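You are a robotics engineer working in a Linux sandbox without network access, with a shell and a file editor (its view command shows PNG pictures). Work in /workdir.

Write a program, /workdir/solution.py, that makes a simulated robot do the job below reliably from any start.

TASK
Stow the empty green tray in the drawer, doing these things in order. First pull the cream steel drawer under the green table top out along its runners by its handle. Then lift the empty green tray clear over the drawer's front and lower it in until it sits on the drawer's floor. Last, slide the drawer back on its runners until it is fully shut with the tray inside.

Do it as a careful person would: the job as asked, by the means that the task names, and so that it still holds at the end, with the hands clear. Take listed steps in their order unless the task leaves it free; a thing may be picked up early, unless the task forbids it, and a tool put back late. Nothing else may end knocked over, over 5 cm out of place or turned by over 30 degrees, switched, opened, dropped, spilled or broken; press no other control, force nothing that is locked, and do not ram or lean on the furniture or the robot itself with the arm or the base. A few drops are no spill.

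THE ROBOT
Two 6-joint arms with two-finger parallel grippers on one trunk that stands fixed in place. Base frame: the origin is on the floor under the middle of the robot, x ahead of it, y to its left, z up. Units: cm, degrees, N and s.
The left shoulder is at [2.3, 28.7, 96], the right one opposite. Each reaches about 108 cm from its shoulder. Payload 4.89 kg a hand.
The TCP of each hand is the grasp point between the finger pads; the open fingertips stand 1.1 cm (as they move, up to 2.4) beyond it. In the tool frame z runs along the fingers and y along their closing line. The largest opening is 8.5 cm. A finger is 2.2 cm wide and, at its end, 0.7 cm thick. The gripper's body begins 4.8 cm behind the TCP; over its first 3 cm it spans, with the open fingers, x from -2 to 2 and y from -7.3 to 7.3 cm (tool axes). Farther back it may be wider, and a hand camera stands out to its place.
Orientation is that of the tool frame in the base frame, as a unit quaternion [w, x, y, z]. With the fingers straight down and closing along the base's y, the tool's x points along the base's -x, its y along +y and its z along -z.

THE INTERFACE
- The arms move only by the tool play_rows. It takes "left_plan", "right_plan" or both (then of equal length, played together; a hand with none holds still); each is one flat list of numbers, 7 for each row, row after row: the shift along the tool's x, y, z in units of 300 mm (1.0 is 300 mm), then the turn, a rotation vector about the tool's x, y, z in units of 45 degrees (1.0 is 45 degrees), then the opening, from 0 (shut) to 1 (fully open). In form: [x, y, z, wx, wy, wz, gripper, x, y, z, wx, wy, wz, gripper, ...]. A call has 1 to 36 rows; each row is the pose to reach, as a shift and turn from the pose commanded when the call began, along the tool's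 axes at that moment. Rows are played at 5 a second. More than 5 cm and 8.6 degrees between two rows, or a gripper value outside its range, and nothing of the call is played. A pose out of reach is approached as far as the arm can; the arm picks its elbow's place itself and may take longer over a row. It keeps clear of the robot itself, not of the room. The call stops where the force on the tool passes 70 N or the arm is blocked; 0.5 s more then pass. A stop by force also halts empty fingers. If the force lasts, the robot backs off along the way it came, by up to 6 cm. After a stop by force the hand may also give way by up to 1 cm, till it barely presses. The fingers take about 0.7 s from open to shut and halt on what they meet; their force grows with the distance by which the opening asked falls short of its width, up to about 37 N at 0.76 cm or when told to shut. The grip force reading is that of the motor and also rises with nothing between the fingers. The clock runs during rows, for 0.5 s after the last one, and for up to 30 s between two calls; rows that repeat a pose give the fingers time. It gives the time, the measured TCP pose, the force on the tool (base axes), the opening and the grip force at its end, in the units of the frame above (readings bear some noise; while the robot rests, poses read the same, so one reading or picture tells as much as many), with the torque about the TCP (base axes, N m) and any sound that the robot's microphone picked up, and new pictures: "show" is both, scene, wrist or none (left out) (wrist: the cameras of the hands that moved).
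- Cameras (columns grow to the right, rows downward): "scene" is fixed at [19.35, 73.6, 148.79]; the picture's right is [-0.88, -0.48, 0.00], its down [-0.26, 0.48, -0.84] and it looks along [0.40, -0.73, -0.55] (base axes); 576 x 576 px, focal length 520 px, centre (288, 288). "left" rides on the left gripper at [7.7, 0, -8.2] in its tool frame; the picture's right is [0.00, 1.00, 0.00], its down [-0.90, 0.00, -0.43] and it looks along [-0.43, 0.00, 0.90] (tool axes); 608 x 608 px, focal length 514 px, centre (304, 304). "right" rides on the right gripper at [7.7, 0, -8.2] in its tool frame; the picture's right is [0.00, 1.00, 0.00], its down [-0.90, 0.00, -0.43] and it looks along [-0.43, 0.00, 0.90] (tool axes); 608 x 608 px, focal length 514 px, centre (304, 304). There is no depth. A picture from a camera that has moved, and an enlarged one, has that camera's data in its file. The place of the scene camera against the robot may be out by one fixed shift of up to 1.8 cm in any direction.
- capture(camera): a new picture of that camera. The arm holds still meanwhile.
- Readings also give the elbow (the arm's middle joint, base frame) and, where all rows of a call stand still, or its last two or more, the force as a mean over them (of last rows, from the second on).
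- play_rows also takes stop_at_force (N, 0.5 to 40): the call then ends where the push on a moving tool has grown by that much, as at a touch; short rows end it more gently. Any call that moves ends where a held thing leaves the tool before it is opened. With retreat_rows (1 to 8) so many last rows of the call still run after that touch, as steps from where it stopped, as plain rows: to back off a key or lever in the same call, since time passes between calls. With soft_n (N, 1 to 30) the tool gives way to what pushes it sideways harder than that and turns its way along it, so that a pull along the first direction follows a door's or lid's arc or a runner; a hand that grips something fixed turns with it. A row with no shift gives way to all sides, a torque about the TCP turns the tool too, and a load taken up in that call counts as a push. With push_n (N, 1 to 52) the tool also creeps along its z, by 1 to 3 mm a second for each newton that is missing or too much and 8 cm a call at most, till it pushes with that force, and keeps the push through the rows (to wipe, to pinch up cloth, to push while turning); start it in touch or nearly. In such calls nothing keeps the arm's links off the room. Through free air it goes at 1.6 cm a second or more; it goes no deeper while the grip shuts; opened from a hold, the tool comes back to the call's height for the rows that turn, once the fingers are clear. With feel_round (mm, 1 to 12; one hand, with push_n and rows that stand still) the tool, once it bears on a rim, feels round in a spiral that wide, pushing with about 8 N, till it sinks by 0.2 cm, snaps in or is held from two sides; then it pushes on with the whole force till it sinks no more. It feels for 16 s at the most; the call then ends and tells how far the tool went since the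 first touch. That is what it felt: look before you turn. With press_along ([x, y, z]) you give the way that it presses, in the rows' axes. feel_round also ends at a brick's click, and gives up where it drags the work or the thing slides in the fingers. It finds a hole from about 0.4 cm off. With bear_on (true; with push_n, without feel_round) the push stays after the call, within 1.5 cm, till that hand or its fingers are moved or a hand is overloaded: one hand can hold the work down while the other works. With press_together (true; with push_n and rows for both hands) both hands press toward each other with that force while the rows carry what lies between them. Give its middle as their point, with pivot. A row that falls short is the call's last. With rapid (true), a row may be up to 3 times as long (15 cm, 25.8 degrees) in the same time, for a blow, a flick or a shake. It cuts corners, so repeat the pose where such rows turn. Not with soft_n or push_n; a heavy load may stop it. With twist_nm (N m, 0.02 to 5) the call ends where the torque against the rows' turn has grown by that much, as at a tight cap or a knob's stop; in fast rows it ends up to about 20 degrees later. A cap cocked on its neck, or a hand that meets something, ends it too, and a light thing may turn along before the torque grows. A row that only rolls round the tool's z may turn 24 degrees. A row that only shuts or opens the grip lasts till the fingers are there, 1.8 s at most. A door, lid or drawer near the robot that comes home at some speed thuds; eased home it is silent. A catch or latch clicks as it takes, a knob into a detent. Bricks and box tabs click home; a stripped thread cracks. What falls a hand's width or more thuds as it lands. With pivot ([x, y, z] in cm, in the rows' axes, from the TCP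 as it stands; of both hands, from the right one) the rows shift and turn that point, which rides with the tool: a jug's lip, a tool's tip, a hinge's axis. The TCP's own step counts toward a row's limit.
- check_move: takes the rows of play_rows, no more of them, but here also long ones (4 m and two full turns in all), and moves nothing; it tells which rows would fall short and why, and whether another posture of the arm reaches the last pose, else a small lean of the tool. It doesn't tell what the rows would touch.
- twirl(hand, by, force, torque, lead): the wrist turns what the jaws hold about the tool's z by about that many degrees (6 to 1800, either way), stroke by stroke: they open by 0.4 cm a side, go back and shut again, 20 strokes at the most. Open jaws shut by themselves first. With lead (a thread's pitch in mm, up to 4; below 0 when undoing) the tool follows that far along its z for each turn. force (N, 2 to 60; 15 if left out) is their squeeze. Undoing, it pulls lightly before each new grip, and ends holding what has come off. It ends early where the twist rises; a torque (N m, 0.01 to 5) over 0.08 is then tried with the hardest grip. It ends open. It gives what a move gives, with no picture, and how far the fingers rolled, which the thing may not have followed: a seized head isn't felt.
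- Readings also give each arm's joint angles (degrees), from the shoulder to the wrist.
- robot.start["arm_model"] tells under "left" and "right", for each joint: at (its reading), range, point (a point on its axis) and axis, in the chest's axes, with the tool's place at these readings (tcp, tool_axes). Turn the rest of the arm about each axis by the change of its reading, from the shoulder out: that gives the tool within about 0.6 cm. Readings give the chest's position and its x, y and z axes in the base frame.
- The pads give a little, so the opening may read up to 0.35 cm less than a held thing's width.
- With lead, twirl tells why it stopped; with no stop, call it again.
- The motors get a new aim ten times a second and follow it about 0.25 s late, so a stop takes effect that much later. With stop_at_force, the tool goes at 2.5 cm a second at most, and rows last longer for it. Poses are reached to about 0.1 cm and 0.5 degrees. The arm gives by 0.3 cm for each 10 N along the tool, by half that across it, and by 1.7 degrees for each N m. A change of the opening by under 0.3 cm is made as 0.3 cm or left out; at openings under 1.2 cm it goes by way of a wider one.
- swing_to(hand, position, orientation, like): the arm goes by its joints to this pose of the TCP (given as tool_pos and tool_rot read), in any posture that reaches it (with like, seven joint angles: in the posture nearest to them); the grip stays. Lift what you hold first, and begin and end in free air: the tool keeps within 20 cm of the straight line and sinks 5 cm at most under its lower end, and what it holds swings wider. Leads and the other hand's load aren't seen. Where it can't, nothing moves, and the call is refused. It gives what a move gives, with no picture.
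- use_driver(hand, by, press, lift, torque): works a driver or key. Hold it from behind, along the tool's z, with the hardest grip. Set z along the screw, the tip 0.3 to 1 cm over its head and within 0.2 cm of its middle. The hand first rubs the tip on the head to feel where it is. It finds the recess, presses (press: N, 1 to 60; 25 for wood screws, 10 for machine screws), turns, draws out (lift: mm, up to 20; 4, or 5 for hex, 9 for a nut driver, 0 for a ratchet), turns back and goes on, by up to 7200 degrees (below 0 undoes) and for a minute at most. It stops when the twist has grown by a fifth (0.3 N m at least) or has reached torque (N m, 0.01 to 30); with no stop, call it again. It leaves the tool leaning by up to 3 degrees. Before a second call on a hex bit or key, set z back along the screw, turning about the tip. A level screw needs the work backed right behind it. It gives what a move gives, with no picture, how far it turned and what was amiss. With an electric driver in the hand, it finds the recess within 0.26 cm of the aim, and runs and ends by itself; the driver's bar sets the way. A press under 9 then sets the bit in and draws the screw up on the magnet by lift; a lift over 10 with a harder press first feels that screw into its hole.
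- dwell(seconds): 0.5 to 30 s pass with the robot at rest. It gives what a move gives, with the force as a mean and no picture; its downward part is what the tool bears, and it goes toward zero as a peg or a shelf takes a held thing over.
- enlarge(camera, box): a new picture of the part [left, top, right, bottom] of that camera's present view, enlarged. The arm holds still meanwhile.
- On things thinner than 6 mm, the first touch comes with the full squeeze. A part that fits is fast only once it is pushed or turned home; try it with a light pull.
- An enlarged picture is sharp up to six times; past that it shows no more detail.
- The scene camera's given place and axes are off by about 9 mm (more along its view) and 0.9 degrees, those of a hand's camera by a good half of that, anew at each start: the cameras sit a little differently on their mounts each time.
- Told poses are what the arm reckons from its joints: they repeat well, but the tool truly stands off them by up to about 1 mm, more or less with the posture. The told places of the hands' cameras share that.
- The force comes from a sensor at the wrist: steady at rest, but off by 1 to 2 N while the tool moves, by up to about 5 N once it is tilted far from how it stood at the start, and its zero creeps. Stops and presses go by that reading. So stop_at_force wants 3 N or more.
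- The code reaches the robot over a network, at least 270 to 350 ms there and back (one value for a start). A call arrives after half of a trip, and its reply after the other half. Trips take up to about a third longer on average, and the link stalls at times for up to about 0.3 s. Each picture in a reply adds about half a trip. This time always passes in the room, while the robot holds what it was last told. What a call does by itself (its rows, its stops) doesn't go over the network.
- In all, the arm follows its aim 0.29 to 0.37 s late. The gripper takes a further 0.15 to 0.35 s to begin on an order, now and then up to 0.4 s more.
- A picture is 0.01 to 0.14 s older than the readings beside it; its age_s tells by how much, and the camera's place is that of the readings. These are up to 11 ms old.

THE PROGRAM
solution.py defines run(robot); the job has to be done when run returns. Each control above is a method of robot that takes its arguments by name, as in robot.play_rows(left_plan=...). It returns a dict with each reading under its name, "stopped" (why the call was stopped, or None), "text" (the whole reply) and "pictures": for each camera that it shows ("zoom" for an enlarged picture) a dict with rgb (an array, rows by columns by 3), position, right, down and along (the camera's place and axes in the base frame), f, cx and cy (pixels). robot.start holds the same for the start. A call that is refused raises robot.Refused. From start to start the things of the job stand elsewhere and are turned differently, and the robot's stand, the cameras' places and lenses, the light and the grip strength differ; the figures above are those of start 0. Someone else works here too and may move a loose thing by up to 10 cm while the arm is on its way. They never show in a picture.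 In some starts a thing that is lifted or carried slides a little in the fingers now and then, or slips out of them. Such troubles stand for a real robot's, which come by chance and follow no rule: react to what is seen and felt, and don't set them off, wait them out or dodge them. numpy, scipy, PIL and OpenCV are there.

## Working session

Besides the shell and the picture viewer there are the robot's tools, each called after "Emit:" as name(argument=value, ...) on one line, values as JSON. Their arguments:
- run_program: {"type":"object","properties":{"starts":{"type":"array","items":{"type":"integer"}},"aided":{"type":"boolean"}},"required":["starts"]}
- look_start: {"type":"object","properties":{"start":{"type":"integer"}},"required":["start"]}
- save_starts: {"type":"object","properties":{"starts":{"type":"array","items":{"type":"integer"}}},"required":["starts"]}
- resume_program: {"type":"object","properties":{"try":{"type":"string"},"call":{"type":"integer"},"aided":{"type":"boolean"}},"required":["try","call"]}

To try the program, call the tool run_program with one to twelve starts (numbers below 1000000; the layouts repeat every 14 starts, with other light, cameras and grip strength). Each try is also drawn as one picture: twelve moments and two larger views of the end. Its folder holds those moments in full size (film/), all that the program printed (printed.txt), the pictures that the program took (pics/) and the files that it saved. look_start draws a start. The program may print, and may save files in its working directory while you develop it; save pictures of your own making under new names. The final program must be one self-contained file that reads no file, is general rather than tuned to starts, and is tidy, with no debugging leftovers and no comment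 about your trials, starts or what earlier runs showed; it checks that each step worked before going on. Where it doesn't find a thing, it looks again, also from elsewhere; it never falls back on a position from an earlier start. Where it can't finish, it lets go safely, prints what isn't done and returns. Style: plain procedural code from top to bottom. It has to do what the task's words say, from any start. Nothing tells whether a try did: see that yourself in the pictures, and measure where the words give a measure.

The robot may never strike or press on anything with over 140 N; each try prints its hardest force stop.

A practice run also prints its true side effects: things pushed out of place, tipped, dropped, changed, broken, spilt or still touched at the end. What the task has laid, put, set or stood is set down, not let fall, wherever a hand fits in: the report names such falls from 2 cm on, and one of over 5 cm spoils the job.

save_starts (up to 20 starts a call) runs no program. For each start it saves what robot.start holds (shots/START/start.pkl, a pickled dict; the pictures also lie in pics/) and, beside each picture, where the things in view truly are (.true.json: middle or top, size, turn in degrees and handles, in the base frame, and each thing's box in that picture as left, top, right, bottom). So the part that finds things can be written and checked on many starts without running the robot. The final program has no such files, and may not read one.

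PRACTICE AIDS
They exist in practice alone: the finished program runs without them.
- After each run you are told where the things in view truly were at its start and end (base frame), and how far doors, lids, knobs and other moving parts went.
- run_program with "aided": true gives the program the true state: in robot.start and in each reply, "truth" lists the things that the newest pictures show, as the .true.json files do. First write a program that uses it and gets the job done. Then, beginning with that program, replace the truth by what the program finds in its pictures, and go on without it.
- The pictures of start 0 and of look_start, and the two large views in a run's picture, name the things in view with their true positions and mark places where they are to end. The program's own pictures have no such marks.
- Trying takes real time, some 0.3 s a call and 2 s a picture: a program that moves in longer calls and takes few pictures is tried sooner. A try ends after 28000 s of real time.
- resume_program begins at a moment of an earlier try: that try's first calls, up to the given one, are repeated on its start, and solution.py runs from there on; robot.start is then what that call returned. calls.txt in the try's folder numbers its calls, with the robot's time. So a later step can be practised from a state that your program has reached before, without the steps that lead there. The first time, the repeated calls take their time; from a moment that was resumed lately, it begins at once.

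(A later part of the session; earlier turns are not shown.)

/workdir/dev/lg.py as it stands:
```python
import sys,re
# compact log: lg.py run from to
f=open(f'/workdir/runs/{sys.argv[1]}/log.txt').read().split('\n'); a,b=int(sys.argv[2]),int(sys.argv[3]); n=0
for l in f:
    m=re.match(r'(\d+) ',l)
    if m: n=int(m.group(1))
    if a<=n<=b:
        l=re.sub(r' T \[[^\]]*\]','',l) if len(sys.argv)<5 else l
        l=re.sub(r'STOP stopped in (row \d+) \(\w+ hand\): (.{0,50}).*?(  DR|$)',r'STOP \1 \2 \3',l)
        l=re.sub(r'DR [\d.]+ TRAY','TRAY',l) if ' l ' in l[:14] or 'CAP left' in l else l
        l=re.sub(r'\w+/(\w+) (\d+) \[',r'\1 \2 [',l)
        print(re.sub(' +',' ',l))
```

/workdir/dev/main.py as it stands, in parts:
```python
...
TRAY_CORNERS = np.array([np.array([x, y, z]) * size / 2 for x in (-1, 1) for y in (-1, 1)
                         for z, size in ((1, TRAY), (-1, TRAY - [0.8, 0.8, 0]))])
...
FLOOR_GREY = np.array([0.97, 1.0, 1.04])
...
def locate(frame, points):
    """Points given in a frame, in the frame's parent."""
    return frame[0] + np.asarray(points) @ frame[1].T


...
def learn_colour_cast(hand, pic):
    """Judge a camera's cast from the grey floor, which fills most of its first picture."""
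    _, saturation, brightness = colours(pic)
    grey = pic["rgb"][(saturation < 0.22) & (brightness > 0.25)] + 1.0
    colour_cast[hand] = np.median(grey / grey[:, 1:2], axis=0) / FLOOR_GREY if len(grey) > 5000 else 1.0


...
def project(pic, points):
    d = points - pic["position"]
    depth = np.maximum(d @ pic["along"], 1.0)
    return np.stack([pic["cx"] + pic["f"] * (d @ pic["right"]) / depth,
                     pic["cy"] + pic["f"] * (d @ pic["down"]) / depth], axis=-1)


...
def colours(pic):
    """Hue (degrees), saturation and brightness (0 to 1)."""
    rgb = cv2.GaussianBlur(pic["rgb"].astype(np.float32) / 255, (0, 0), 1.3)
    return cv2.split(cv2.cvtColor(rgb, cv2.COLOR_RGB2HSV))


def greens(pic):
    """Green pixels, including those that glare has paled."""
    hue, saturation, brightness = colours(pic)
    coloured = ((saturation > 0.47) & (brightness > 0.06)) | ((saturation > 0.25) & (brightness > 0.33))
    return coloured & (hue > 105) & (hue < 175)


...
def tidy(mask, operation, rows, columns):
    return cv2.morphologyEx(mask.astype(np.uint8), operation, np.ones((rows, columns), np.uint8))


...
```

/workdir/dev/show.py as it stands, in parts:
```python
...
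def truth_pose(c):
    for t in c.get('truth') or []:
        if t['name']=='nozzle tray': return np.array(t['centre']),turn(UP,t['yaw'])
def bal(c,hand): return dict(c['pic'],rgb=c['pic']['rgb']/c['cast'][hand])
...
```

View /tmp/sheet.png

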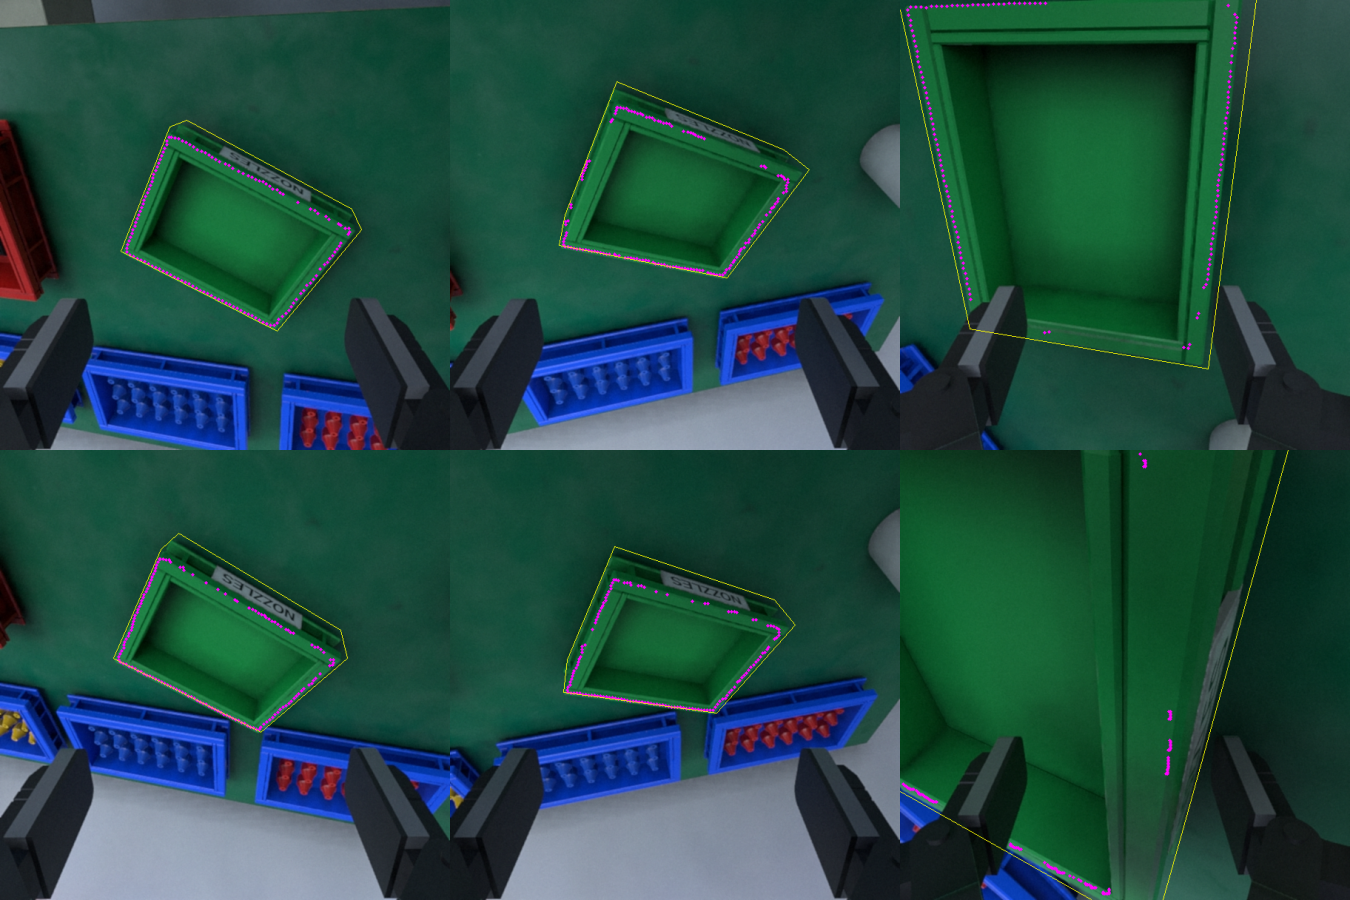

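```bash
cd /workdir/dev; cat > t12.py <<'E'
import pickle,sys,re,glob,numpy as np
import main
from main import *
from show import *
def caps(kind,hand,first=True,pat='0*'):
    for r in sorted(glob.glob(f'/workdir/runs/{pat}_*')):
        try: L=open(r+'/log.txt').read().split('\n')
        except: continue
        for l in L:
            m=re.match(rf'(\d+) CAP {hand} {kind}',l)
            if not m: continue
            c=pickle.load(open(f'{r}/c{int(m.group(1)):03d}.pkl','rb'))
            if truth_pose(c) is None: continue
            yield r.split('/')[-1],int(m.group(1)),c
            if first: break
def masks(c):
    pic=c['pic']; T=truth_pose(c); m=np.zeros(pic['rgb'].shape[:2],np.uint8)
    cv2.fillConvexPoly(m,cv2.convexHull(project(pic,locate(T,TRAY_CORNERS)).astype(np.int32)),1)
    return cv2.erode(m,np.ones((15,15)))>0,(cv2.dilate(m,np.ones((25,25)))==0)
if __name__=='__main__':
  seen=set()
  for r,n,c in caps('look_down','left'):
    s=r.split('start')[1]
    if s in seen: continue
    if 'cast' not in c: continue
    seen.add(s)
    a,b=masks(c); o=[]
    for pic in (c['pic'],bal(c,'left')):
        h,sa,v=colours(pic); g=greens(pic)
        o.append(' '.join(f'{x:.0f}' for x in np.percentile(h[a&g],(5,50,95)))+' | '+' '.join(f'{x:.0f}' for x in np.percentile(h[b&g],(2,50,95)))+f' s {np.median(sa[a&g]):.2f} {np.median(sa[b&g]):.2f}')
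    print(s.rjust(3),np.round(c['cast']['left'],2),*o,sep='   ')
E
python t12.py
```

```text
 14   [0.98 1.   0.96]   134 136 138 | 144 149 156 s 0.75 0.62   135 138 139 | 148 152 159 s 0.75 0.61
 22   [1.   1.   0.98]   135 137 139 | 147 150 157 s 0.73 0.59   136 138 140 | 148 152 159 s 0.73 0.59
 23   [0.93 1.   1.03]   139 140 142 | 153 156 161 s 0.75 0.65   137 138 140 | 148 153 159 s 0.73 0.62
 24   [0.99 1.   0.95]   134 136 137 | 143 149 155 s 0.75 0.64   135 137 139 | 148 152 158 s 0.75 0.64
 26   [1.01 1.   0.96]   134 136 138 | 143 149 156 s 0.74 0.61   136 138 139 | 148 152 159 s 0.75 0.61
 27   [0.97 1.   0.98]   134 137 139 | 148 151 158 s 0.76 0.64   135 138 139 | 149 152 159 s 0.75 0.63
 29   [1.02 1.   0.92]   130 133 136 | 136 146 153 s 0.72 0.61   132 136 138 | 148 151 158 s 0.72 0.62
  3   [0.96 1.   0.97]   134 137 139 | 145 151 157 s 0.79 0.66   134 138 139 | 146 152 159 s 0.78 0.65
 15   [0.99 1.   0.93]   132 134 137 | 139 147 154 s 0.73 0.63   133 137 138 | 148 152 159 s 0.72 0.62
 16   [1.02 1.   0.97]   134 136 138 | 143 149 157 s 0.74 0.61   135 138 139 | 147 152 159 s 0.75 0.61
 17   [0.94 1.   1.01]   138 139 141 | 151 154 160 s 0.76 0.64   137 138 140 | 149 152 158 s 0.75 0.62
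 18   [0.99 1.   0.93]   132 135 137 | 138 147 153 s 0.75 0.61   134 137 139 | 148 152 158 s 0.74 0.61
 19   [1.   1.   0.92]   131 134 136 | 137 146 153 s 0.72 0.60   134 137 138 | 148 152 158 s 0.71 0.59
 20   [1.01 1.   0.94]   132 134 136 | 139 147 154 s 0.72 0.61   134 137 138 | 148 152 159 s 0.73 0.62
 21   [0.98 1.   1.  ]   136 138 139 | 149 153 159 s 0.74 0.63   135 137 139 | 148 152 159 s 0.74 0.62
 25   [0.99 1.   0.9 ]   130 133 135 | 134 145 152 s 0.71 0.62   133 136 138 | 147 151 158 s 0.71 0.62
100   [1.   1.   0.97]   134 137 139 | 145 150 156 s 0.76 0.62   135 138 139 | 148 152 158 s 0.76 0.62
101   [0.99 1.   0.95]   134 136 138 | 144 150 158 s 0.76 0.65   135 138 139 | 148 153 161 s 0.76 0.64
102   [0.98 1.   0.99]   136 138 139 | 148 152 158 s 0.74 0.61   136 138 140 | 148 152 158 s 0.74 0.61
103   [0.93 1.   1.07]   141 142 143 | 156 159 165 s 0.76 0.64   137 138 140 | 150 153 159 s 0.74 0.62
104   [1.01 1.   0.95]   132 135 137 | 140 148 155 s 0.72 0.61   134 137 139 | 147 152 159 s 0.73 0.61
105   [0.99 1.   1.  ]   135 138 139 | 149 153 158 s 0.74 0.62   134 137 139 | 148 152 158 s 0.74 0.62
106   [1.   1.   0.91]   131 134 136 | 138 145 153 s 0.75 0.62   134 137 139 | 148 151 159 s 0.75 0.62
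107   [0.9  1.   1.02]   140 142 143 | 155 158 164 s 0.77 0.67   138 140 141 | 152 156 162 s 0.74 0.63
108   [0.92 1.   1.01]   139 140 141 | 151 155 161 s 0.76 0.65   137 138 140 | 148 153 159 s 0.74 0.62
109   [1.01 1.   0.92]   131 134 136 | 137 147 153 s 0.73 0.62   133 137 139 | 148 152 158 s 0.73 0.63
110   [1.03 1.   0.95]   133 135 138 | 141 148 155 s 0.73 0.59   136 138 139 | 148 152 159 s 0.74 0.60
111   [0.93 1.   1.03]   137 140 141 | 152 156 161 s 0.76 0.63   136 138 140 | 149 152 158 s 0.74 0.60
114   [0.93 1.   1.02]   142 143 145 | 157 160 166 s 0.79 0.67   141 142 143 | 155 158 164 s 0.77 0.65
115   [0.94 1.   1.  ]   137 139 140 | 150 153 158 s 0.77 0.64   137 138 140 | 149 152 157 s 0.76 0.62
128   [0.9  1.   1.01]   138 140 141 | 152 155 161 s 0.77 0.66   136 138 140 | 149 153 159 s 0.75 0.62
```

```bash
cd /workdir; ls runs/012_start114/pics | head -8; python - <<'E'
from PIL import Image
import glob,numpy as np
fs=[glob.glob(f'runs/{r}/pics/000_{h}.png') for r in ('012_start114','012_start128','012_start115') for h in ('left','right')]
print(fs)
ims=[np.array(Image.open(f[0]).convert('RGB').resize((230,230))) for f in fs if f]
if ims: Image.fromarray(np.hstack(ims)).save('/tmp/s.png')
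E
```

```text
000_left.json
000_left.png
000_right.json
000_right.png
000_scene.json
000_scene.png
003_right.json
003_right.png
[['runs/012_start114/pics/000_left.png'], ['runs/012_start114/pics/000_right.png'], ['runs/012_start128/pics/000_left.png'], ['runs/012_start128/pics/000_right.png'], ['runs/012_start115/pics/000_left.png'], ['runs/012_start115/pics/000_right.png']]
```

View /tmp/s.png

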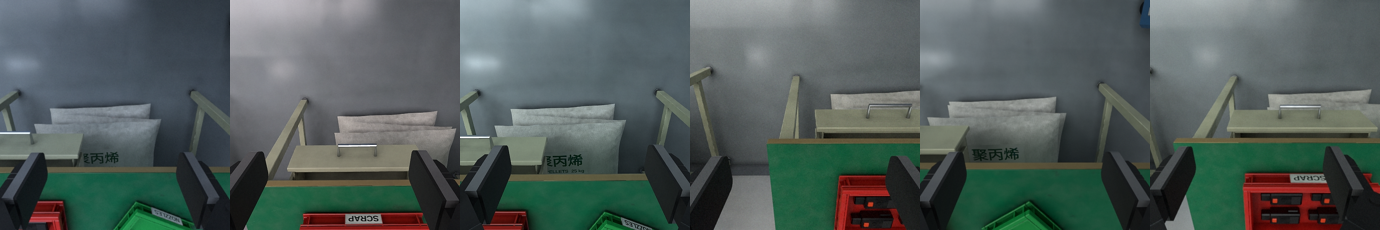

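Emit:
save_starts(starts=[300,301,302,303,304,305,306,307,308,309,310,311,312,313,314,315,316,317,318,319])

```text
shots/300: start.pkl, pics/000_scene.true.json, pics/000_right.true.json, pics/000_left.true.json
shots/301: start.pkl, pics/000_scene.true.json, pics/000_right.true.json, pics/000_left.true.json
shots/302: start.pkl, pics/000_scene.true.json, pics/000_right.true.json, pics/000_left.true.json
shots/303: start.pkl, pics/000_scene.true.json, pics/000_right.true.json, pics/000_left.true.json
shots/304: start.pkl, pics/000_scene.true.json, pics/000_right.true.json, pics/000_left.true.json
shots/305: start.pkl, pics/000_scene.true.json, pics/000_right.true.json, pics/000_left.true.json
shots/306: start.pkl, pics/000_scene.true.json, pics/000_right.true.json, pics/000_left.true.json
shots/307: start.pkl, pics/000_scene.true.json, pics/000_right.true.json, pics/000_left.true.json
shots/308: start.pkl, pics/000_scene.true.json, pics/000_right.true.json, pics/000_left.true.json
shots/309: start.pkl, pics/000_scene.true.json, pics/000_right.true.json, pics/000_left.true.json
shots/310: start.pkl, pics/000_scene.true.json, pics/000_right.true.json, pics/000_left.true.json
shots/311: start.pkl, pics/000_scene.true.json, pics/000_right.true.json, pics/000_left.true.json
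shots/312: start.pkl, pics/000_scene.true.json, pics/000_right.true.json, pics/000_left.true.json
shots/313: start.pkl, pics/000_scene.true.json, pics/000_right.true.json, pics/000_left.true.json
shots/314: start.pkl, pics/000_scene.true.json, pics/000_right.true.json, pics/000_left.true.json
shots/315: start.pkl, pics/000_scene.true.json, pics/000_right.true.json, pics/000_left.true.json
shots/316: start.pkl, pics/000_scene.true.json, pics/000_right.true.json, pics/000_left.true.json
shots/317: start.pkl, pics/000_scene.true.json, pics/000_right.true.json, pics/000_left.true.json
shots/318: start.pkl, pics/000_scene.true.json, pics/000_right.true.json, pics/000_left.true.json
shots/319: start.pkl, pics/000_scene.true.json, pics/000_right.true.json, pics/000_left.true.json
```

Emit:
save_starts(starts=[320,321,322,323,324,325,326,327,328,329,330,331,332,333,334,335,336,337,338,339])

```text
shots/320: start.pkl, pics/000_scene.true.json, pics/000_right.true.json, pics/000_left.true.json
shots/321: start.pkl, pics/000_scene.true.json, pics/000_right.true.json, pics/000_left.true.json
shots/322: start.pkl, pics/000_scene.true.json, pics/000_right.true.json, pics/000_left.true.json
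shots/323: start.pkl, pics/000_scene.true.json, pics/000_right.true.json, pics/000_left.true.json
shots/324: start.pkl, pics/000_scene.true.json, pics/000_right.true.json, pics/000_left.true.json
shots/325: start.pkl, pics/000_scene.true.json, pics/000_right.true.json, pics/000_left.true.json
shots/326: start.pkl, pics/000_scene.true.json, pics/000_right.true.json, pics/000_left.true.json
shots/327: start.pkl, pics/000_scene.true.json, pics/000_right.true.json, pics/000_left.true.json
shots/328: start.pkl, pics/000_scene.true.json, pics/000_right.true.json, pics/000_left.true.json
shots/329: start.pkl, pics/000_scene.true.json, pics/000_right.true.json, pics/000_left.true.json
shots/330: start.pkl, pics/000_scene.true.json, pics/000_right.true.json, pics/000_left.true.json
shots/331: start.pkl, pics/000_scene.true.json, pics/000_right.true.json, pics/000_left.true.json
shots/332: start.pkl, pics/000_scene.true.json, pics/000_right.true.json, pics/000_left.true.json
shots/333: start.pkl, pics/000_scene.true.json, pics/000_right.true.json, pics/000_left.true.json
shots/334: start.pkl, pics/000_scene.true.json, pics/000_right.true.json, pics/000_left.true.json
shots/335: start.pkl, pics/000_scene.true.json, pics/000_right.true.json, pics/000_left.true.json
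shots/336: start.pkl, pics/000_scene.true.json, pics/000_right.true.json, pics/000_left.true.json
shots/337: start.pkl, pics/000_scene.true.json, pics/000_right.true.json, pics/000_left.true.json
shots/338: start.pkl, pics/000_scene.true.json, pics/000_right.true.json, pics/000_left.true.json
shots/339: start.pkl, pics/000_scene.true.json, pics/000_right.true.json, pics/000_left.true.json
```

Emit:
save_starts(starts=[340,341,342,343,344,345,346,347,348,349,350,351,352,353,354,355,356,357,358,359])

```text
shots/340: start.pkl, pics/000_scene.true.json, pics/000_right.true.json, pics/000_left.true.json
shots/341: start.pkl, pics/000_scene.true.json, pics/000_right.true.json, pics/000_left.true.json
shots/342: start.pkl, pics/000_scene.true.json, pics/000_right.true.json, pics/000_left.true.json
shots/343: start.pkl, pics/000_scene.true.json, pics/000_right.true.json, pics/000_left.true.json
shots/344: start.pkl, pics/000_scene.true.json, pics/000_right.true.json, pics/000_left.true.json
shots/345: start.pkl, pics/000_scene.true.json, pics/000_right.true.json, pics/000_left.true.json
shots/346: start.pkl, pics/000_scene.true.json, pics/000_right.true.json, pics/000_left.true.json
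shots/347: start.pkl, pics/000_scene.true.json, pics/000_right.true.json, pics/000_left.true.json
shots/348: start.pkl, pics/000_scene.true.json, pics/000_right.true.json, pics/000_left.true.json
shots/349: start.pkl, pics/000_scene.true.json, pics/000_right.true.json, pics/000_left.true.json
shots/350: start.pkl, pics/000_scene.true.json, pics/000_right.true.json, pics/000_left.true.json
shots/351: start.pkl, pics/000_scene.true.json, pics/000_right.true.json, pics/000_left.true.json
shots/352: start.pkl, pics/000_scene.true.json, pics/000_right.true.json, pics/000_left.true.json
shots/353: start.pkl, pics/000_scene.true.json, pics/000_right.true.json, pics/000_left.true.json
shots/354: start.pkl, pics/000_scene.true.json, pics/000_right.true.json, pics/000_left.true.json
shots/355: start.pkl, pics/000_scene.true.json, pics/000_right.true.json, pics/000_left.true.json
shots/356: start.pkl, pics/000_scene.true.json, pics/000_right.true.json, pics/000_left.true.json
shots/357: start.pkl, pics/000_scene.true.json, pics/000_right.true.json, pics/000_left.true.json
shots/358: start.pkl, pics/000_scene.true.json, pics/000_right.true.json, pics/000_left.true.json
shots/359: start.pkl, pics/000_scene.true.json, pics/000_right.true.json, pics/000_left.true.json
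```

```bash
cd /workdir/dev; cat > t13.py <<'E'
import glob,numpy as np,cv2
from PIL import Image
from main import *
fs=sorted(glob.glob('../shots/*/pics/000_left.png'))+sorted(glob.glob('../runs/01[12]*/pics/000_left.png'))
def old(pic):
    _,s,b=colours(pic); g=pic['rgb'][(s<0.22)&(b>0.25)]+1.0
    return np.median(g/g[:,1:2],axis=0)/FLOOR_GREY if len(g)>5000 else np.ones(3)
def loose(pic,t=0.45,bm=0.15):
    _,s,b=colours(pic); g=pic['rgb'][(s<t)&(b>bm)]+1.0
    return np.median(g/g[:,1:2],axis=0)/FLOOR_GREY
def top(pic):
    g=pic['rgb'][:200].reshape(-1,3)+1.0
    return np.median(g/g[:,1:2],axis=0)/FLOOR_GREY
for hand in ('left','right'):
    R={}
    for f in fs:
        pic={'rgb':np.array(Image.open(f.replace('left',hand)).convert('RGB'))}
        for m in (old,loose,top):
            c=m(pic); p={'rgb':pic['rgb']/c}; h,s,v=colours(p); g=tidy(greens(p),cv2.MORPH_OPEN,9,9)>0
            R.setdefault(m.__name__,[]).append((np.percentile(h[g],60) if g.sum()>2000 else np.nan,np.median(s[g]) if g.sum()>2000 else np.nan,g.sum(),*c,np.median(pic['rgb'][:200,:,1])))
    for k,v in R.items():
        v=np.array(v); print(hand,k,'hue',np.nanpercentile(v[:,0],(0,2,10,50,90,98,100)).round(1),'sat',np.nanpercentile(v[:,1],(0,50,100)).round(2),'n',v[:,2].min(),'r',v[:,3].min().round(2),v[:,3].max().round(2),'b',v[:,5].min().round(2),v[:,5].max().round(2),'floor',v[:,6].min(),v[:,6].max())
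    v=np.array(R['old']); print('   worst old',[(fs[i].split('/')[2],v[i,0].round(1)) for i in np.argsort(-np.nan_to_num(v[:,0]))[:6]])
    v=np.array(R['loose']); print('   darkest',[(fs[i].split('/')[2],v[i,6].round(1)) for i in np.argsort(v[:,6])[:4]],'brightest',[(fs[i].split('/')[2],v[i,6].round(1)) for i in np.argsort(-v[:,6])[:4]], 'warm',[(fs[i].split('/')[2],v[i,5].round(2)) for i in np.argsort(v[:,5])[:4]],'cold',[(fs[i].split('/')[2],v[i,5].round(2)) for i in np.argsort(-v[:,5])[:4]])
E
python t13.py
```

```text
left old hue [151.  151.1 151.4 152.  152.7 153.1 157.8] sat [0.62 0.67 0.72] n 32641.0 r 0.9 1.06 b 0.9 1.07 floor 74.0 130.0
left loose hue [151.1 151.2 151.5 152.  152.9 153.1 153.2] sat [0.62 0.67 0.72] n 32576.0 r 0.88 1.06 b 0.9 1.09 floor 74.0 130.0
left top hue [150.6 150.7 151.  151.6 152.3 152.6 152.9] sat [0.62 0.67 0.71] n 32575.0 r 0.88 1.06 b 0.91 1.1 floor 74.0 130.0
   worst old [('012_start114', np.float64(157.8)), ('011_start107', np.float64(155.3)), ('348', np.float64(153.2)), ('012_start128', np.float64(153.0)), ('011_start101', np.float64(152.9)), ('334', np.float64(152.9))]
   darkest [('348', np.float64(74.0)), ('353', np.float64(81.0)), ('31', np.float64(82.0)), ('347', np.float64(82.0))] brightest [('338', np.float64(130.0)), ('354', np.float64(129.0)), ('327', np.float64(126.0)), ('330', np.float64(124.0))] warm [('25', np.float64(0.9)), ('352', np.float64(0.9)), ('011_start106', np.float64(0.91)), ('31', np.float64(0.91))] cold [('012_start114', np.float64(1.09)), ('011_start103', np.float64(1.08)), ('323', np.float64(1.05)), ('011_start107', np.float64(1.05))]
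right old hue [150.5 150.8 151.2 151.8 152.3 152.7 152.9] sat [0.6  0.64 0.68] n 13315.0 r 0.91 1.07 b 0.91 1.07 floor 86.0 179.0
right loose hue [150.5 150.9 151.3 151.9 152.3 152.7 152.9] sat [0.6  0.64 0.68] n 13315.0 r 0.91 1.08 b 0.9 1.07 floor 86.0 179.0
right top hue [150.  150.5 151.  151.5 152.  152.3 152.5] sat [0.6  0.64 0.68] n 13315.0 r 0.91 1.07 b 0.91 1.08 floor 86.0 179.0
   worst old [('011_start103', np.float64(152.9)), ('349', np.float64(152.9)), ('23', np.float64(152.7)), ('317', np.float64(152.7)), ('335', np.float64(152.5)), ('30', np.float64(152.5))]
   darkest [('335', np.float64(86.0)), ('334', np.float64(96.0)), ('347', np.float64(98.0)), ('011_start106', np.float64(99.0))] brightest [('327', np.float64(179.0)), ('301', np.float64(159.0)), ('302', np.float64(158.0)), ('351', np.float64(155.0))] warm [('011_start109', np.float64(0.9)), ('314', np.float64(0.91)), ('341', np.float64(0.91)), ('31', np.float64(0.91))] cold [('011_start103', np.float64(1.07)), ('335', np.float64(1.07)), ('355', np.float64(1.05)), ('339', np.float64(1.04))]
```

```bash
cd /workdir/dev; python - <<'E'
s=open('main.py').read()
old='''    grey = pic["rgb"][(saturation < 0.22) & (brightness > 0.25)] + 1.0
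'''
new='''    grey = pic["rgb"][(saturation < 0.45) & (brightness > 0.15)] + 1.0
'''
assert old in s
s=s.replace(old,new)
open('main.py','w').write(s)
E
cat build.sh; bash build.sh; tail -3 ../solution.py
```

```text
#!/bin/sh
cd /workdir; cat dev/main.py dev/wrap.py > solution.py
_run=run
def run(robot):
    _run(_Proxy(robot))
```

Emit:
run_program(starts=[114,348,353,335,347,327,338,354,301,352,314,323], aided=true)

```text
start 114: the program ran to its end; ended at 155 s after 57 calls; force stops 0; side effects: none; picture: runs/016_start114/film.png
truly, at the start (base frame, cm): moulding table tool drawer middle [100.5, -21.0, 64.9], slid to 0.0 (shut 0.0, open 36.0); nozzle tray middle [102.9, 22.2, 82.2], turned -118.0 degrees
truly, at the end (base frame, cm): moulding table tool drawer middle [100.5, -21.0, 64.9], slid to 0.0 (shut 0.0, open 36.0); nozzle tray middle [102.3, -22.7, 63.7], turned 180.0 degrees; scrap housing middle [98.0, -13.1, 82.2], turned -90.0 degrees; scrap housing middle [98.0, -27.1, 82.2], turned -90.0 degrees; scrap tray middle [102.0, -20.0, 83.0], turned -90.0 degrees; scrap housing middle [106.0, -13.1, 82.2], turned -90.0 degrees; scrap housing middle [106.0, -27.1, 82.2], turned -90.0 degrees
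truly, parts that move: moulding table tool drawer slides from 0 (shut) to 360 (open) mm: 0 at the start, 0 to 344.9 on the way, 0 at the end
Done: the tray is in the drawer and the drawer is shut.

start 348: the program ran to its end; ended at 163 s after 57 calls; force stops 0; side effects: none; picture: runs/016_start348/film.png
truly, at the start (base frame, cm): moulding table tool drawer middle [95.5, -21.0, 64.9], slid to 0.0 (shut 0.0, open 36.0); nozzle tray middle [98.3, 19.4, 82.2], turned -116.0 degrees
truly, at the end (base frame, cm): moulding table tool drawer middle [95.5, -21.0, 64.9], slid to 0.0 (shut 0.0, open 36.0); nozzle tray middle [98.1, -21.0, 63.7], turned -90.0 degrees; scrap housing middle [93.0, -13.1, 82.2], turned -90.0 degrees; scrap housing middle [93.0, -27.1, 82.2], turned -90.0 degrees; scrap tray middle [97.0, -20.0, 83.0], turned -90.0 degrees; scrap housing middle [101.0, -13.1, 82.2], turned -90.0 degrees; scrap housing middle [101.0, -27.1, 82.2], turned -90.0 degrees
truly, parts that move: moulding table tool drawer slides from 0 (shut) to 360 (open) mm: 0 at the start, 0 to 345.7 on the way, 0 at the end
Done: the tray is in the drawer and the drawer is shut.

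start 353: the program ran to its end; ended at 154 s after 57 calls; force stops 0; side effects: none; picture: runs/016_start353/film.png
truly, at the start (base frame, cm): moulding table tool drawer middle [100.5, -26.0, 64.9], slid to 0.0 (shut 0.0, open 36.0); nozzle tray middle [103.5, 14.4, 82.2], turned 38.0 degrees
truly, at the end (base frame, cm): moulding table tool drawer middle [100.5, -26.0, 64.9], slid to 0.0 (shut 0.0, open 36.0); nozzle tray middle [103.9, -26.9, 63.7], turned 0.0 degrees; scrap housing middle [98.0, -18.1, 82.2], turned -90.0 degrees; scrap housing middle [98.0, -32.1, 82.2], turned -90.0 degrees; scrap tray middle [102.0, -25.0, 83.0], turned -90.0 degrees; scrap housing middle [106.0, -18.1, 82.2], turned -90.0 degrees; scrap housing middle [106.0, -32.1, 82.2], turned -90.0 degrees
truly, parts that move: moulding table tool drawer slides from 0 (shut) to 360 (open) mm: 0 at the start, 0 to 343.8 on the way, 0 at the end
Done: the tray is in the drawer and the drawer is shut.

start 335: the program ran to its end; ended at 177 s after 70 calls; force stops 0; side effects: none; picture: runs/016_start335/film.png
truly, at the start (base frame, cm): moulding table tool drawer middle [95.5, -26.0, 64.9], slid to 0.0 (shut 0.0, open 36.0); nozzle tray middle [96.3, 15.3, 82.2], turned 82.0 degrees
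truly, at the end (base frame, cm): moulding table tool drawer middle [95.5, -26.0, 64.9], slid to -0.0 (shut 0.0, open 36.0); nozzle tray middle [98.1, -25.1, 63.7], turned 90.0 degrees; scrap housing middle [93.0, -18.1, 82.2], turned -90.0 degrees; scrap housing middle [93.0, -32.1, 82.2], turned -90.0 degrees; scrap tray middle [97.0, -25.0, 83.0], turned -90.0 degrees; scrap housing middle [101.0, -18.1, 82.2], turned -90.0 degrees; scrap housing middle [101.0, -32.1, 82.2], turned -90.0 degrees
truly, parts that move: moulding table tool drawer slides from 0 (shut) to 360 (open) mm: 0 at the start, 0 to 343.7 on the way, -0 at the end
Done: the tray is in the drawer and the drawer is shut.

start 347: the program ran to its end; ended at 155 s after 57 calls; force stops 0; side effects: none; picture: runs/016_start347/film.png
truly, at the start (base frame, cm): moulding table tool drawer middle [90.5, -26.0, 64.9], slid to 0.0 (shut 0.0, open 36.0); nozzle tray middle [87.9, 11.7, 82.2], turned 52.0 degrees; scrap housing middle [88.0, -18.1, 82.2], turned -90.0 degrees
truly, at the end (base frame, cm): moulding table tool drawer middle [90.5, -26.0, 64.9], slid to 0.0 (shut 0.0, open 36.0); nozzle tray middle [91.3, -27.9, 63.7], turned 90.0 degrees; scrap housing middle [88.0, -18.1, 82.2], turned -90.0 degrees; scrap housing middle [88.0, -32.1, 82.2], turned -90.0 degrees; scrap tray middle [92.0, -25.0, 83.0], turned -90.0 degrees; scrap housing middle [96.0, -18.1, 82.2], turned -90.0 degrees; scrap housing middle [96.0, -32.1, 82.2], turned -90.0 degrees
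truly, parts that move: moulding table tool drawer slides from 0 (shut) to 360 (open) mm: 0 at the start, 0 to 344 on the way, 0 at the end
Done: the tray is in the drawer and the drawer is shut.

start 327: the program ran to its end; ended at 221 s after 88 calls; force stops 0; side effects: none; picture: runs/016_start327/film.png
truly, at the start (base frame, cm): moulding table tool drawer middle [95.5, -16.0, 64.9], slid to 0.0 (shut 0.0, open 36.0); nozzle tray middle [96.1, 25.0, 82.2], turned 144.0 degrees; scrap housing middle [93.0, -22.1, 82.2], turned -90.0 degrees; scrap tray middle [97.0, -15.0, 83.0], turned -90.0 degrees; scrap housing middle [101.0, -22.1, 82.2], turned -90.0 degrees
truly, at the end (base frame, cm): moulding table tool drawer middle [95.5, -16.0, 64.9], slid to 0.0 (shut 0.0, open 36.0); nozzle tray middle [97.6, -16.5, 63.7], turned 90.0 degrees; scrap housing middle [93.0, -8.1, 82.2], turned -90.0 degrees; scrap housing middle [93.0, -22.1, 82.2], turned -90.0 degrees; scrap tray middle [97.0, -15.0, 83.0], turned -90.0 degrees; scrap housing middle [101.0, -8.1, 82.2], turned -90.0 degrees; scrap housing middle [101.0, -22.1, 82.2], turned -90.0 degrees
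truly, parts that move: moulding table tool drawer slides from 0 (shut) to 360 (open) mm: 0 at the start, 0 to 341.5 on the way, 0 at the end
Done: the tray is in the drawer and the drawer is shut.

start 338: the program ran to its end; ended at 158 s after 57 calls; force stops 0; side effects: none; picture: runs/016_start338/film.png
truly, at the start (base frame, cm): moulding table tool drawer middle [100.5, -21.0, 64.9], slid to 0.0 (shut 0.0, open 36.0); nozzle tray middle [102.9, 22.2, 82.2], turned -118.0 degrees; scrap housing middle [98.0, -27.1, 82.2], turned -90.0 degrees
truly, at the end (base frame, cm): moulding table tool drawer middle [100.5, -21.0, 64.9], slid to 0.0 (shut 0.0, open 36.0); nozzle tray middle [103.4, -22.7, 63.7], turned -180.0 degrees; scrap housing middle [98.0, -13.1, 82.2], turned -90.0 degrees; scrap housing middle [98.0, -27.1, 82.2], turned -90.0 degrees; scrap tray middle [102.0, -20.0, 83.0], turned -90.0 degrees; scrap housing middle [106.0, -13.1, 82.2], turned -90.0 degrees; scrap housing middle [106.0, -27.1, 82.2], turned -90.0 degrees
truly, parts that move: moulding table tool drawer slides from 0 (shut) to 360 (open) mm: 0 at the start, 0 to 344.3 on the way, 0 at the end
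Done: the tray is in the drawer and the drawer is shut.

start 354: the program ran to its end; ended at 232 s after 94 calls; force stops 0; side effects: none; picture: runs/016_start354/film.png
truly, at the start (base frame, cm): moulding table tool drawer middle [95.5, -26.0, 64.9], slid to 0.0 (shut 0.0, open 36.0); nozzle tray middle [96.2, 15.0, 82.2], turned -121.0 degrees
truly, at the end (base frame, cm): moulding table tool drawer middle [95.5, -26.0, 64.9], slid to 0.0 (shut 0.0, open 36.0); nozzle tray middle [97.6, -26.7, 63.7], turned -90.0 degrees; scrap housing middle [93.0, -18.1, 82.2], turned -90.0 degrees; scrap housing middle [93.0, -32.1, 82.2], turned -90.0 degrees; scrap tray middle [97.0, -25.0, 83.0], turned -90.0 degrees; scrap housing middle [101.0, -18.1, 82.2], turned -90.0 degrees; scrap housing middle [101.0, -32.1, 82.2], turned -90.0 degrees
truly, parts that move: moulding table tool drawer slides from 0 (shut) to 360 (open) mm: 0 at the start, 0 to 343.9 on the way, 0 at the end
Done: the tray is in the drawer and the drawer is shut.

start 301: the program ran to its end; ended at 161 s after 57 calls; force stops 0; side effects: none; picture: runs/016_start301/film.png
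truly, at the start (base frame, cm): moulding table tool drawer middle [95.5, -21.0, 64.9], slid to 0.0 (shut 0.0, open 36.0); nozzle tray middle [94.2, 15.9, 82.2], turned -155.0 degrees; scrap housing middle [93.0, -27.1, 82.2], turned -90.0 degrees
truly, at the end (base frame, cm): moulding table tool drawer middle [95.5, -21.0, 64.9], slid to 0.0 (shut 0.0, open 36.0); nozzle tray middle [97.8, -21.3, 63.7], turned -90.0 degrees; scrap housing middle [93.0, -13.1, 82.2], turned -90.0 degrees; scrap housing middle [93.0, -27.1, 82.2], turned -90.0 degrees; scrap tray middle [97.0, -20.0, 83.0], turned -90.0 degrees; scrap housing middle [101.0, -13.1, 82.2], turned -90.0 degrees; scrap housing middle [101.0, -27.1, 82.2], turned -90.0 degrees
truly, parts that move: moulding table tool drawer slides from 0 (shut) to 360 (open) mm: 0 at the start, 0 to 343.3 on the way, 0 at the end
Done: the tray is in the drawer and the drawer is shut.

start 352: the program ran to its end; ended at 156 s after 57 calls; force stops 0; side effects: none; picture: runs/016_start352/film.png
truly, at the start (base frame, cm): moulding table tool drawer middle [100.5, -21.0, 64.9], slid to 0.0 (shut 0.0, open 36.0); nozzle tray middle [102.9, 22.2, 82.2], turned -118.0 degrees
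truly, at the end (base frame, cm): moulding table tool drawer middle [100.5, -21.0, 64.9], slid to 0.0 (shut 0.0, open 36.0); nozzle tray middle [102.4, -22.7, 63.7], turned -180.0 degrees; scrap housing middle [98.0, -13.1, 82.2], turned -90.0 degrees; scrap housing middle [98.0, -27.1, 82.2], turned -90.0 degrees; scrap tray middle [102.0, -20.0, 83.0], turned -90.0 degrees; scrap housing middle [106.0, -13.1, 82.2], turned -90.0 degrees; scrap housing middle [106.0, -27.1, 82.2], turned -90.0 degrees
truly, parts that move: moulding table tool drawer slides from 0 (shut) to 360 (open) mm: 0 at the start, 0 to 344.8 on the way, 0 at the end
Done: the tray is in the drawer and the drawer is shut.

start 314: the program ran to its end; ended at 162 s after 57 calls; force stops 0; side effects: none; picture: runs/016_start314/film.png
truly, at the start (base frame, cm): moulding table tool drawer middle [100.5, -21.0, 64.9], slid to 0.0 (shut 0.0, open 36.0); nozzle tray middle [97.9, 17.8, 82.2], turned 11.0 degrees
truly, at the end (base frame, cm): moulding table tool drawer middle [100.5, -21.0, 64.9], slid to 0.0 (shut 0.0, open 36.0); nozzle tray middle [102.8, -20.6, 63.7], turned 0.0 degrees; scrap housing middle [98.0, -13.1, 82.2], turned -90.0 degrees; scrap housing middle [98.0, -27.1, 82.2], turned -90.0 degrees; scrap tray middle [102.0, -20.0, 83.0], turned -90.0 degrees; scrap housing middle [106.0, -13.1, 82.2], turned -90.0 degrees; scrap housing middle [106.0, -27.1, 82.2], turned -90.0 degrees
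truly, parts that move: moulding table tool drawer slides from 0 (shut) to 360 (open) mm: 0 at the start, 0 to 344.4 on the way, 0 at the end
Done: the tray is in the drawer and the drawer is shut.

start 323: the program ran to its end; ended at 163 s after 57 calls; force stops 0; side effects: none; picture: runs/016_start323/film.png
truly, at the start (base frame, cm): moulding table tool drawer middle [90.5, -21.0, 64.9], slid to 0.0 (shut 0.0, open 36.0); nozzle tray middle [87.4, 22.8, 82.2], turned -80.0 degrees; scrap housing middle [88.0, -27.1, 82.2], turned -90.0 degrees
truly, at the end (base frame, cm): moulding table tool drawer middle [90.5, -21.0, 64.9], slid to 0.0 (shut 0.0, open 36.0); nozzle tray middle [90.7, -22.4, 63.7], turned 0.0 degrees; scrap housing middle [88.0, -13.1, 82.2], turned -90.0 degrees; scrap housing middle [88.0, -27.1, 82.2], turned -90.0 degrees; scrap tray middle [92.0, -20.0, 83.0], turned -90.0 degrees; scrap housing middle [96.0, -13.1, 82.2], turned -90.0 degrees; scrap housing middle [96.0, -27.1, 82.2], turned -90.0 degrees
truly, parts that move: moulding table tool drawer slides from 0 (shut) to 360 (open) mm: 0 at the start, 0 to 342.7 on the way, 0 at the end
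Done: the tray is in the drawer and the drawer is shut.
```

```bash
cd /workdir; python dev/sm.py 016; python dev/lg.py 016_start354 30 75 | grep -v "look_down [0-9]" | cut -c1-190
```

```text
114 Fmax 13 felt 34.54; out 34.10; out 34.10 | ok
301 Fmax 16 felt 34.43; out 33.80; out 33.80 | ok
314 Fmax 13 felt 34.55; out 34.20; out 34.20 | ok
323 Fmax 18 felt 34.33; out 34.30; out 34.30 | ok
327 Fmax 20 felt 34.25; out 33.70; moved?; take_tray-; 50:SLIP [63.3, -16.5, 63.7] y91.0 t0; 50:snd; set_down-; out 33.70 | ok
335 Fmax 18 felt 34.57; out 34.70; 29:touch stow_tray/take_tray; take_tray-; out 34.70 | ok
338 Fmax 18 felt 34.45; out 33.70; out 33.70 | ok
347 Fmax 15 felt 34.54; out 33.90; out 34.00 | ok
348 Fmax 16 felt 34.70; out 34.20; out 34.20 | ok
352 Fmax 17 felt 34.55; out 33.80; out 33.80; 54:snd | ok
353 Fmax 18 felt 34.39; out 34.90; share 0.87; out 34.90 | ok
354 Fmax 23 felt 34.43; out 33.90; moved?; take_tray-; moved?; take_tray-; 55:SLIP [92.9, 5.2, 82.3] y-91.0 t0; 55:snd; out 33.90 | ok
30 CAP left tray_still_there TRAY [96.2, 15.0, 82.2] y-121.0 t0
 -> tray_still_there None
 -> take_tray False
31 76s l leave_tray 5 [89.83, 18.72, 88.51] F [-0.1, -0.6, -0.2] w 6.51 0.1 
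32 77s l leave_tray 1 [89.87, 18.75, 91.89] F [0.1, -0.6, -0.3] w 6.51 0.0 
34 CAP left look_down TRAY [96.2, 15.0, 82.2] y-121.0 t0
36 CAP left look_down TRAY [96.2, 15.0, 82.2] y-121.0 t0
 -> tray_from_views (<[97.59 15.36 81.37] [ 0. 0. 58.9]>, 0.95)
 -> plan_tray (<[-9.07 0. 1.25] [ 122. -122. 10.7]>, <[-9.07 0. 1.25] [ 122. -122. 10.7]>, <[ 62.95 -27.02 63.92] [0. 0. 0.]>)
37 90s l take_tray 26 [91.47, 8.26, 94.92] F [0.5, -0.6, 0.3] w 6.51 0.1 
38 91s l take_tray 2 [92.21, 8.03, 93.56] F [0.1, -0.9, -0.1] w 6.51 0.0 
39 93s l take_tray 1 [92.1, 8.09, 93.68] F [-0.7, -0.6, -0.8] w 6.51 0.1 
40 CAP left tray_still_there TRAY [96.2, 15.0, 82.2] y-121.0 t0
 -> tray_still_there None
 -> take_tray False
41 95s l leave_tray 6 [91.59, 8.34, 98.62] F [0.0, -0.3, -0.4] w 6.51 0.1 
44 CAP left look_down TRAY [96.2, 15.0, 82.2] y-121.0 t0
46 CAP left look_down TRAY [96.2, 15.0, 82.2] y-121.0 t0
 -> tray_from_views (<[97.6 15.34 81.35] [ 0. 0. 58.9]>, 0.95)
 -> plan_tray (<[9.07 0. 1.25] [116.4 116.4 -20.5]>, <[9.07 0. 1.25] [116.4 116.4 -20.5]>, <[ 62.48 -27.66 63.92] [ 0. 0. 90.]>)
47 109s l take_tray 8 [100.73, 24.13, 93.62] F [0.0, -0.8, 0.3] w 6.51 0.1 
48 110s l take_tray 1 [100.89, 24.0, 93.36] F [0.6, -0.8, -1.2] w 6.51 0.1 
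49 CAP left tray_still_there TRAY [96.2, 15.0, 82.2] y-121.0 t0
 -> tray_still_there <[96.55 15.32 82.41] [ 0. 0. 58.6]>
50 112s l take_tray 3 [100.44, 23.64, 89.69] F [0.1, -0.7, 0.0] w 6.51 0.0 
51 116s l take_tray 16 [101.25, 23.07, 83.67] F [0.7, -0.4, -0.2] w 6.51 0.0 
52 CAP left tray_still_there TRAY [96.2, 15.0, 82.2] y-121.0 t0
 -> tray_still_there <[97.56 14.67 81.49] [ 0. 0. 58.6]>
53 120s l set_fingers 7 [101.26, 23.08, 83.67] F [0.8, -0.4, -0.3] w 1.68 25.1 TRAY [96.3, 15.4, 82.3] y-121.0 t0
 -> take_tray True
54 122s l carry 7 [101.29, 23.05, 93.09] F [-0.1, -0.5, -2.4] w 1.68 24.4 TRAY [96.4, 15.3, 91.7] y-121.0 t0
55 124s l <genexpr>/carry 5 [93.22, 13.87, 93.21] F [0.1, 0.0, -0.6] w 0.0 19.9 STOP row 5 the held thing left the tool; the commanded pose i TRAY [92.9, 5.2, 82.3] y-91.0 t0
56 127s l set_fingers 7 [93.22, 13.88, 93.21] F [0.4, -0.4, -0.5] w 4.51 0.1 TRAY [92.9, 5.2, 82.2] y-91.0 t0
57 130s l leave_tray 6 [92.36, 13.93, 98.09] F [0.3, -0.1, -1.1] w 4.48 0.0 
59 CAP left look_down TRAY [92.9, 5.2, 82.2] y-91.0 t0
61 CAP left look_down TRAY [92.9, 5.2, 82.2] y-91.0 t0
 -> tray_from_views (<[94.26 5.33 81.61] [ 0. 0. 88.2]>, 0.91)
 -> plan_tray (<[0. 7.08 1.25] [ 0. 180. 0.]>, <[0. 7.08 1.25] [ 0. 180. 0.]>, <[ 63.13 -26.18 63.92] [ 0. 0. 90.]>)
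62 139s l take_tray 19 [86.92, 5.62, 93.52] F [0.0, -0.1, 0.2] w 6.47 0.1 
63 140s l take_tray 1 [86.95, 5.63, 93.76] F [0.1, 0.3, 0.2] w 6.47 0.0 
64 CAP left tray_still_there TRAY [92.9, 5.2, 82.2] y-91.0 t0
 -> tray_still_there <[92.59 5.65 81.7 ] [ 0. 0. 88.5]>
65 143s l take_tray 4 [85.47, 5.8, 88.92] F [0.1, -0.4, 0.1] w 6.47 0.0 
66 147s l take_tray 15 [85.51, 5.83, 82.94] F [0.6, -0.8, -0.3] w 6.47 0.1 
67 CAP left tray_still_there TRAY [92.9, 5.2, 82.2] y-91.0 t0
 -> tray_still_there <[92.64 5.65 81.7 ] [ 0. 0. 88.2]>
68 150s l set_fingers 7 [85.47, 5.84, 83.13] F [-0.7, 0.5, 3.6] w 1.68 25.0 TRAY [92.6, 5.1, 82.2] y-92.0 t0
 -> take_tray True
69 153s l carry 7 [85.43, 5.86, 92.93] F [0.5, -0.1, -2.4] w 1.68 24.6 TRAY [92.5, 5.2, 91.9] y-92.0 t0
70 154s l <genexpr>/carry 1 [86.23, 4.85, 93.17] F [-0.2, 0.1, -1.9] w 1.68 24.4 TRAY [93.4, 4.3, 92.1] y-90.0 t0
71 157s l <genexpr>/carry 10 [56.25, -26.33, 93.09] F [0.1, -0.1, -2.4] w 1.68 24.8 TRAY [63.4, -26.8, 92.0] y-90.0 t0
72 CAP right seen_grip DR 34.39 TRAY [63.4, -26.7, 92.0] y-90.0 t0
 -> seen_grip None
73 161s l carry 9 [56.07, -26.1, 70.65] F [0.0, 0.1, -1.6] w 1.68 24.7 TRAY [63.2, -26.6, 69.3] y-90.0 t0
74 166s l carry 26 [56.1, -26.18, 65.08] F [0.2, -0.3, 0.2] w 1.68 25.0 STOP row 23 the force on the tool changed by as much as was as TRAY [63.3, -26.7, 63.8] y-90.0 t0
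 -> set_down True
75 169s l set_fingers 7 [56.04, -26.17, 65.08] F [0.3, -0.2, 0.4] w 4.55 0.0 TRAY [63.2, -26.7, 63.7] y-90.0 t0
```

```bash
cd /workdir; python dev/lg.py 016_start354 24 29 | cut -c1-190; python dev/lg.py 016_start352 51 56 | cut -c1-260; cd dev; python show.py 016_start354:27:l 016_start354:30:l 016_start354:40:l
```

```text
24 CAP left look_down TRAY [96.2, 15.0, 82.2] y-121.0 t0
 -> tray_from_views (<[97.52 15.36 81.41] [ 0. 0. 58.9]>, 0.94)
 -> plan_tray (<[0. 7.08 1.25] [ 0. 180. 0.]>, <[0. 7.08 1.25] [ 0. 180. 0.]>, <[ 63.13 -26.18 63.92] [ 0. 0. 90.]>)
25 66s l take_tray 13 [91.4, 18.93, 93.65] F [0.0, 0.0, 0.1] w 6.51 0.0 
26 67s l take_tray 1 [91.42, 19.03, 93.63] F [0.5, 0.0, -0.4] w 6.51 0.1 
27 CAP left tray_still_there TRAY [96.2, 15.0, 82.2] y-121.0 t0
 -> tray_still_there <[95.92 15.09 82.28] [ 0. 0. 58.9]>
28 69s l take_tray 3 [89.93, 18.82, 89.61] F [0.5, -0.4, 0.1] w 6.51 0.0 
29 73s l take_tray 16 [89.82, 18.71, 83.49] F [0.2, 0.0, 0.6] w 6.51 0.1 
51 124s r take_handle 10 [42.76, -20.4, 67.6] F [-1.4, -0.6, 1.5] w 2.81 0.0 
52 126s r set_fingers 7 [42.79, -20.39, 67.62] F [1.7, -1.2, 3.0] w 1.19 42.7 
 -> take_handle True
53 141s r slide 28 [75.64, -20.44, 67.4] F [-15.8, -4.1, 2.8] w 1.19 42.6 DR 1.59 TRAY [100.8, -22.7, 63.7] y-180.0 t0
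54 148s r slide 36 [77.22, -20.42, 67.4] F [-3.3, -1.8, 3.4] w 1.19 42.9 STOP row 31 the force on the tool changed by as much as was as DR -0.0 TRAY [102.4, -22.7, 63.7] y-180.0 t0
55 150s r set_fingers 7 [77.22, -20.42, 67.4] F [-1.4, -1.1, 2.0] w 4.32 0.1 DR 0.0 TRAY [102.4, -22.7, 63.7] y-180.0 t0
56 154s r leave_handle 13 [72.27, -13.32, 72.37] F [0.0, -1.9, 2.0] w 4.32 0.1 
```

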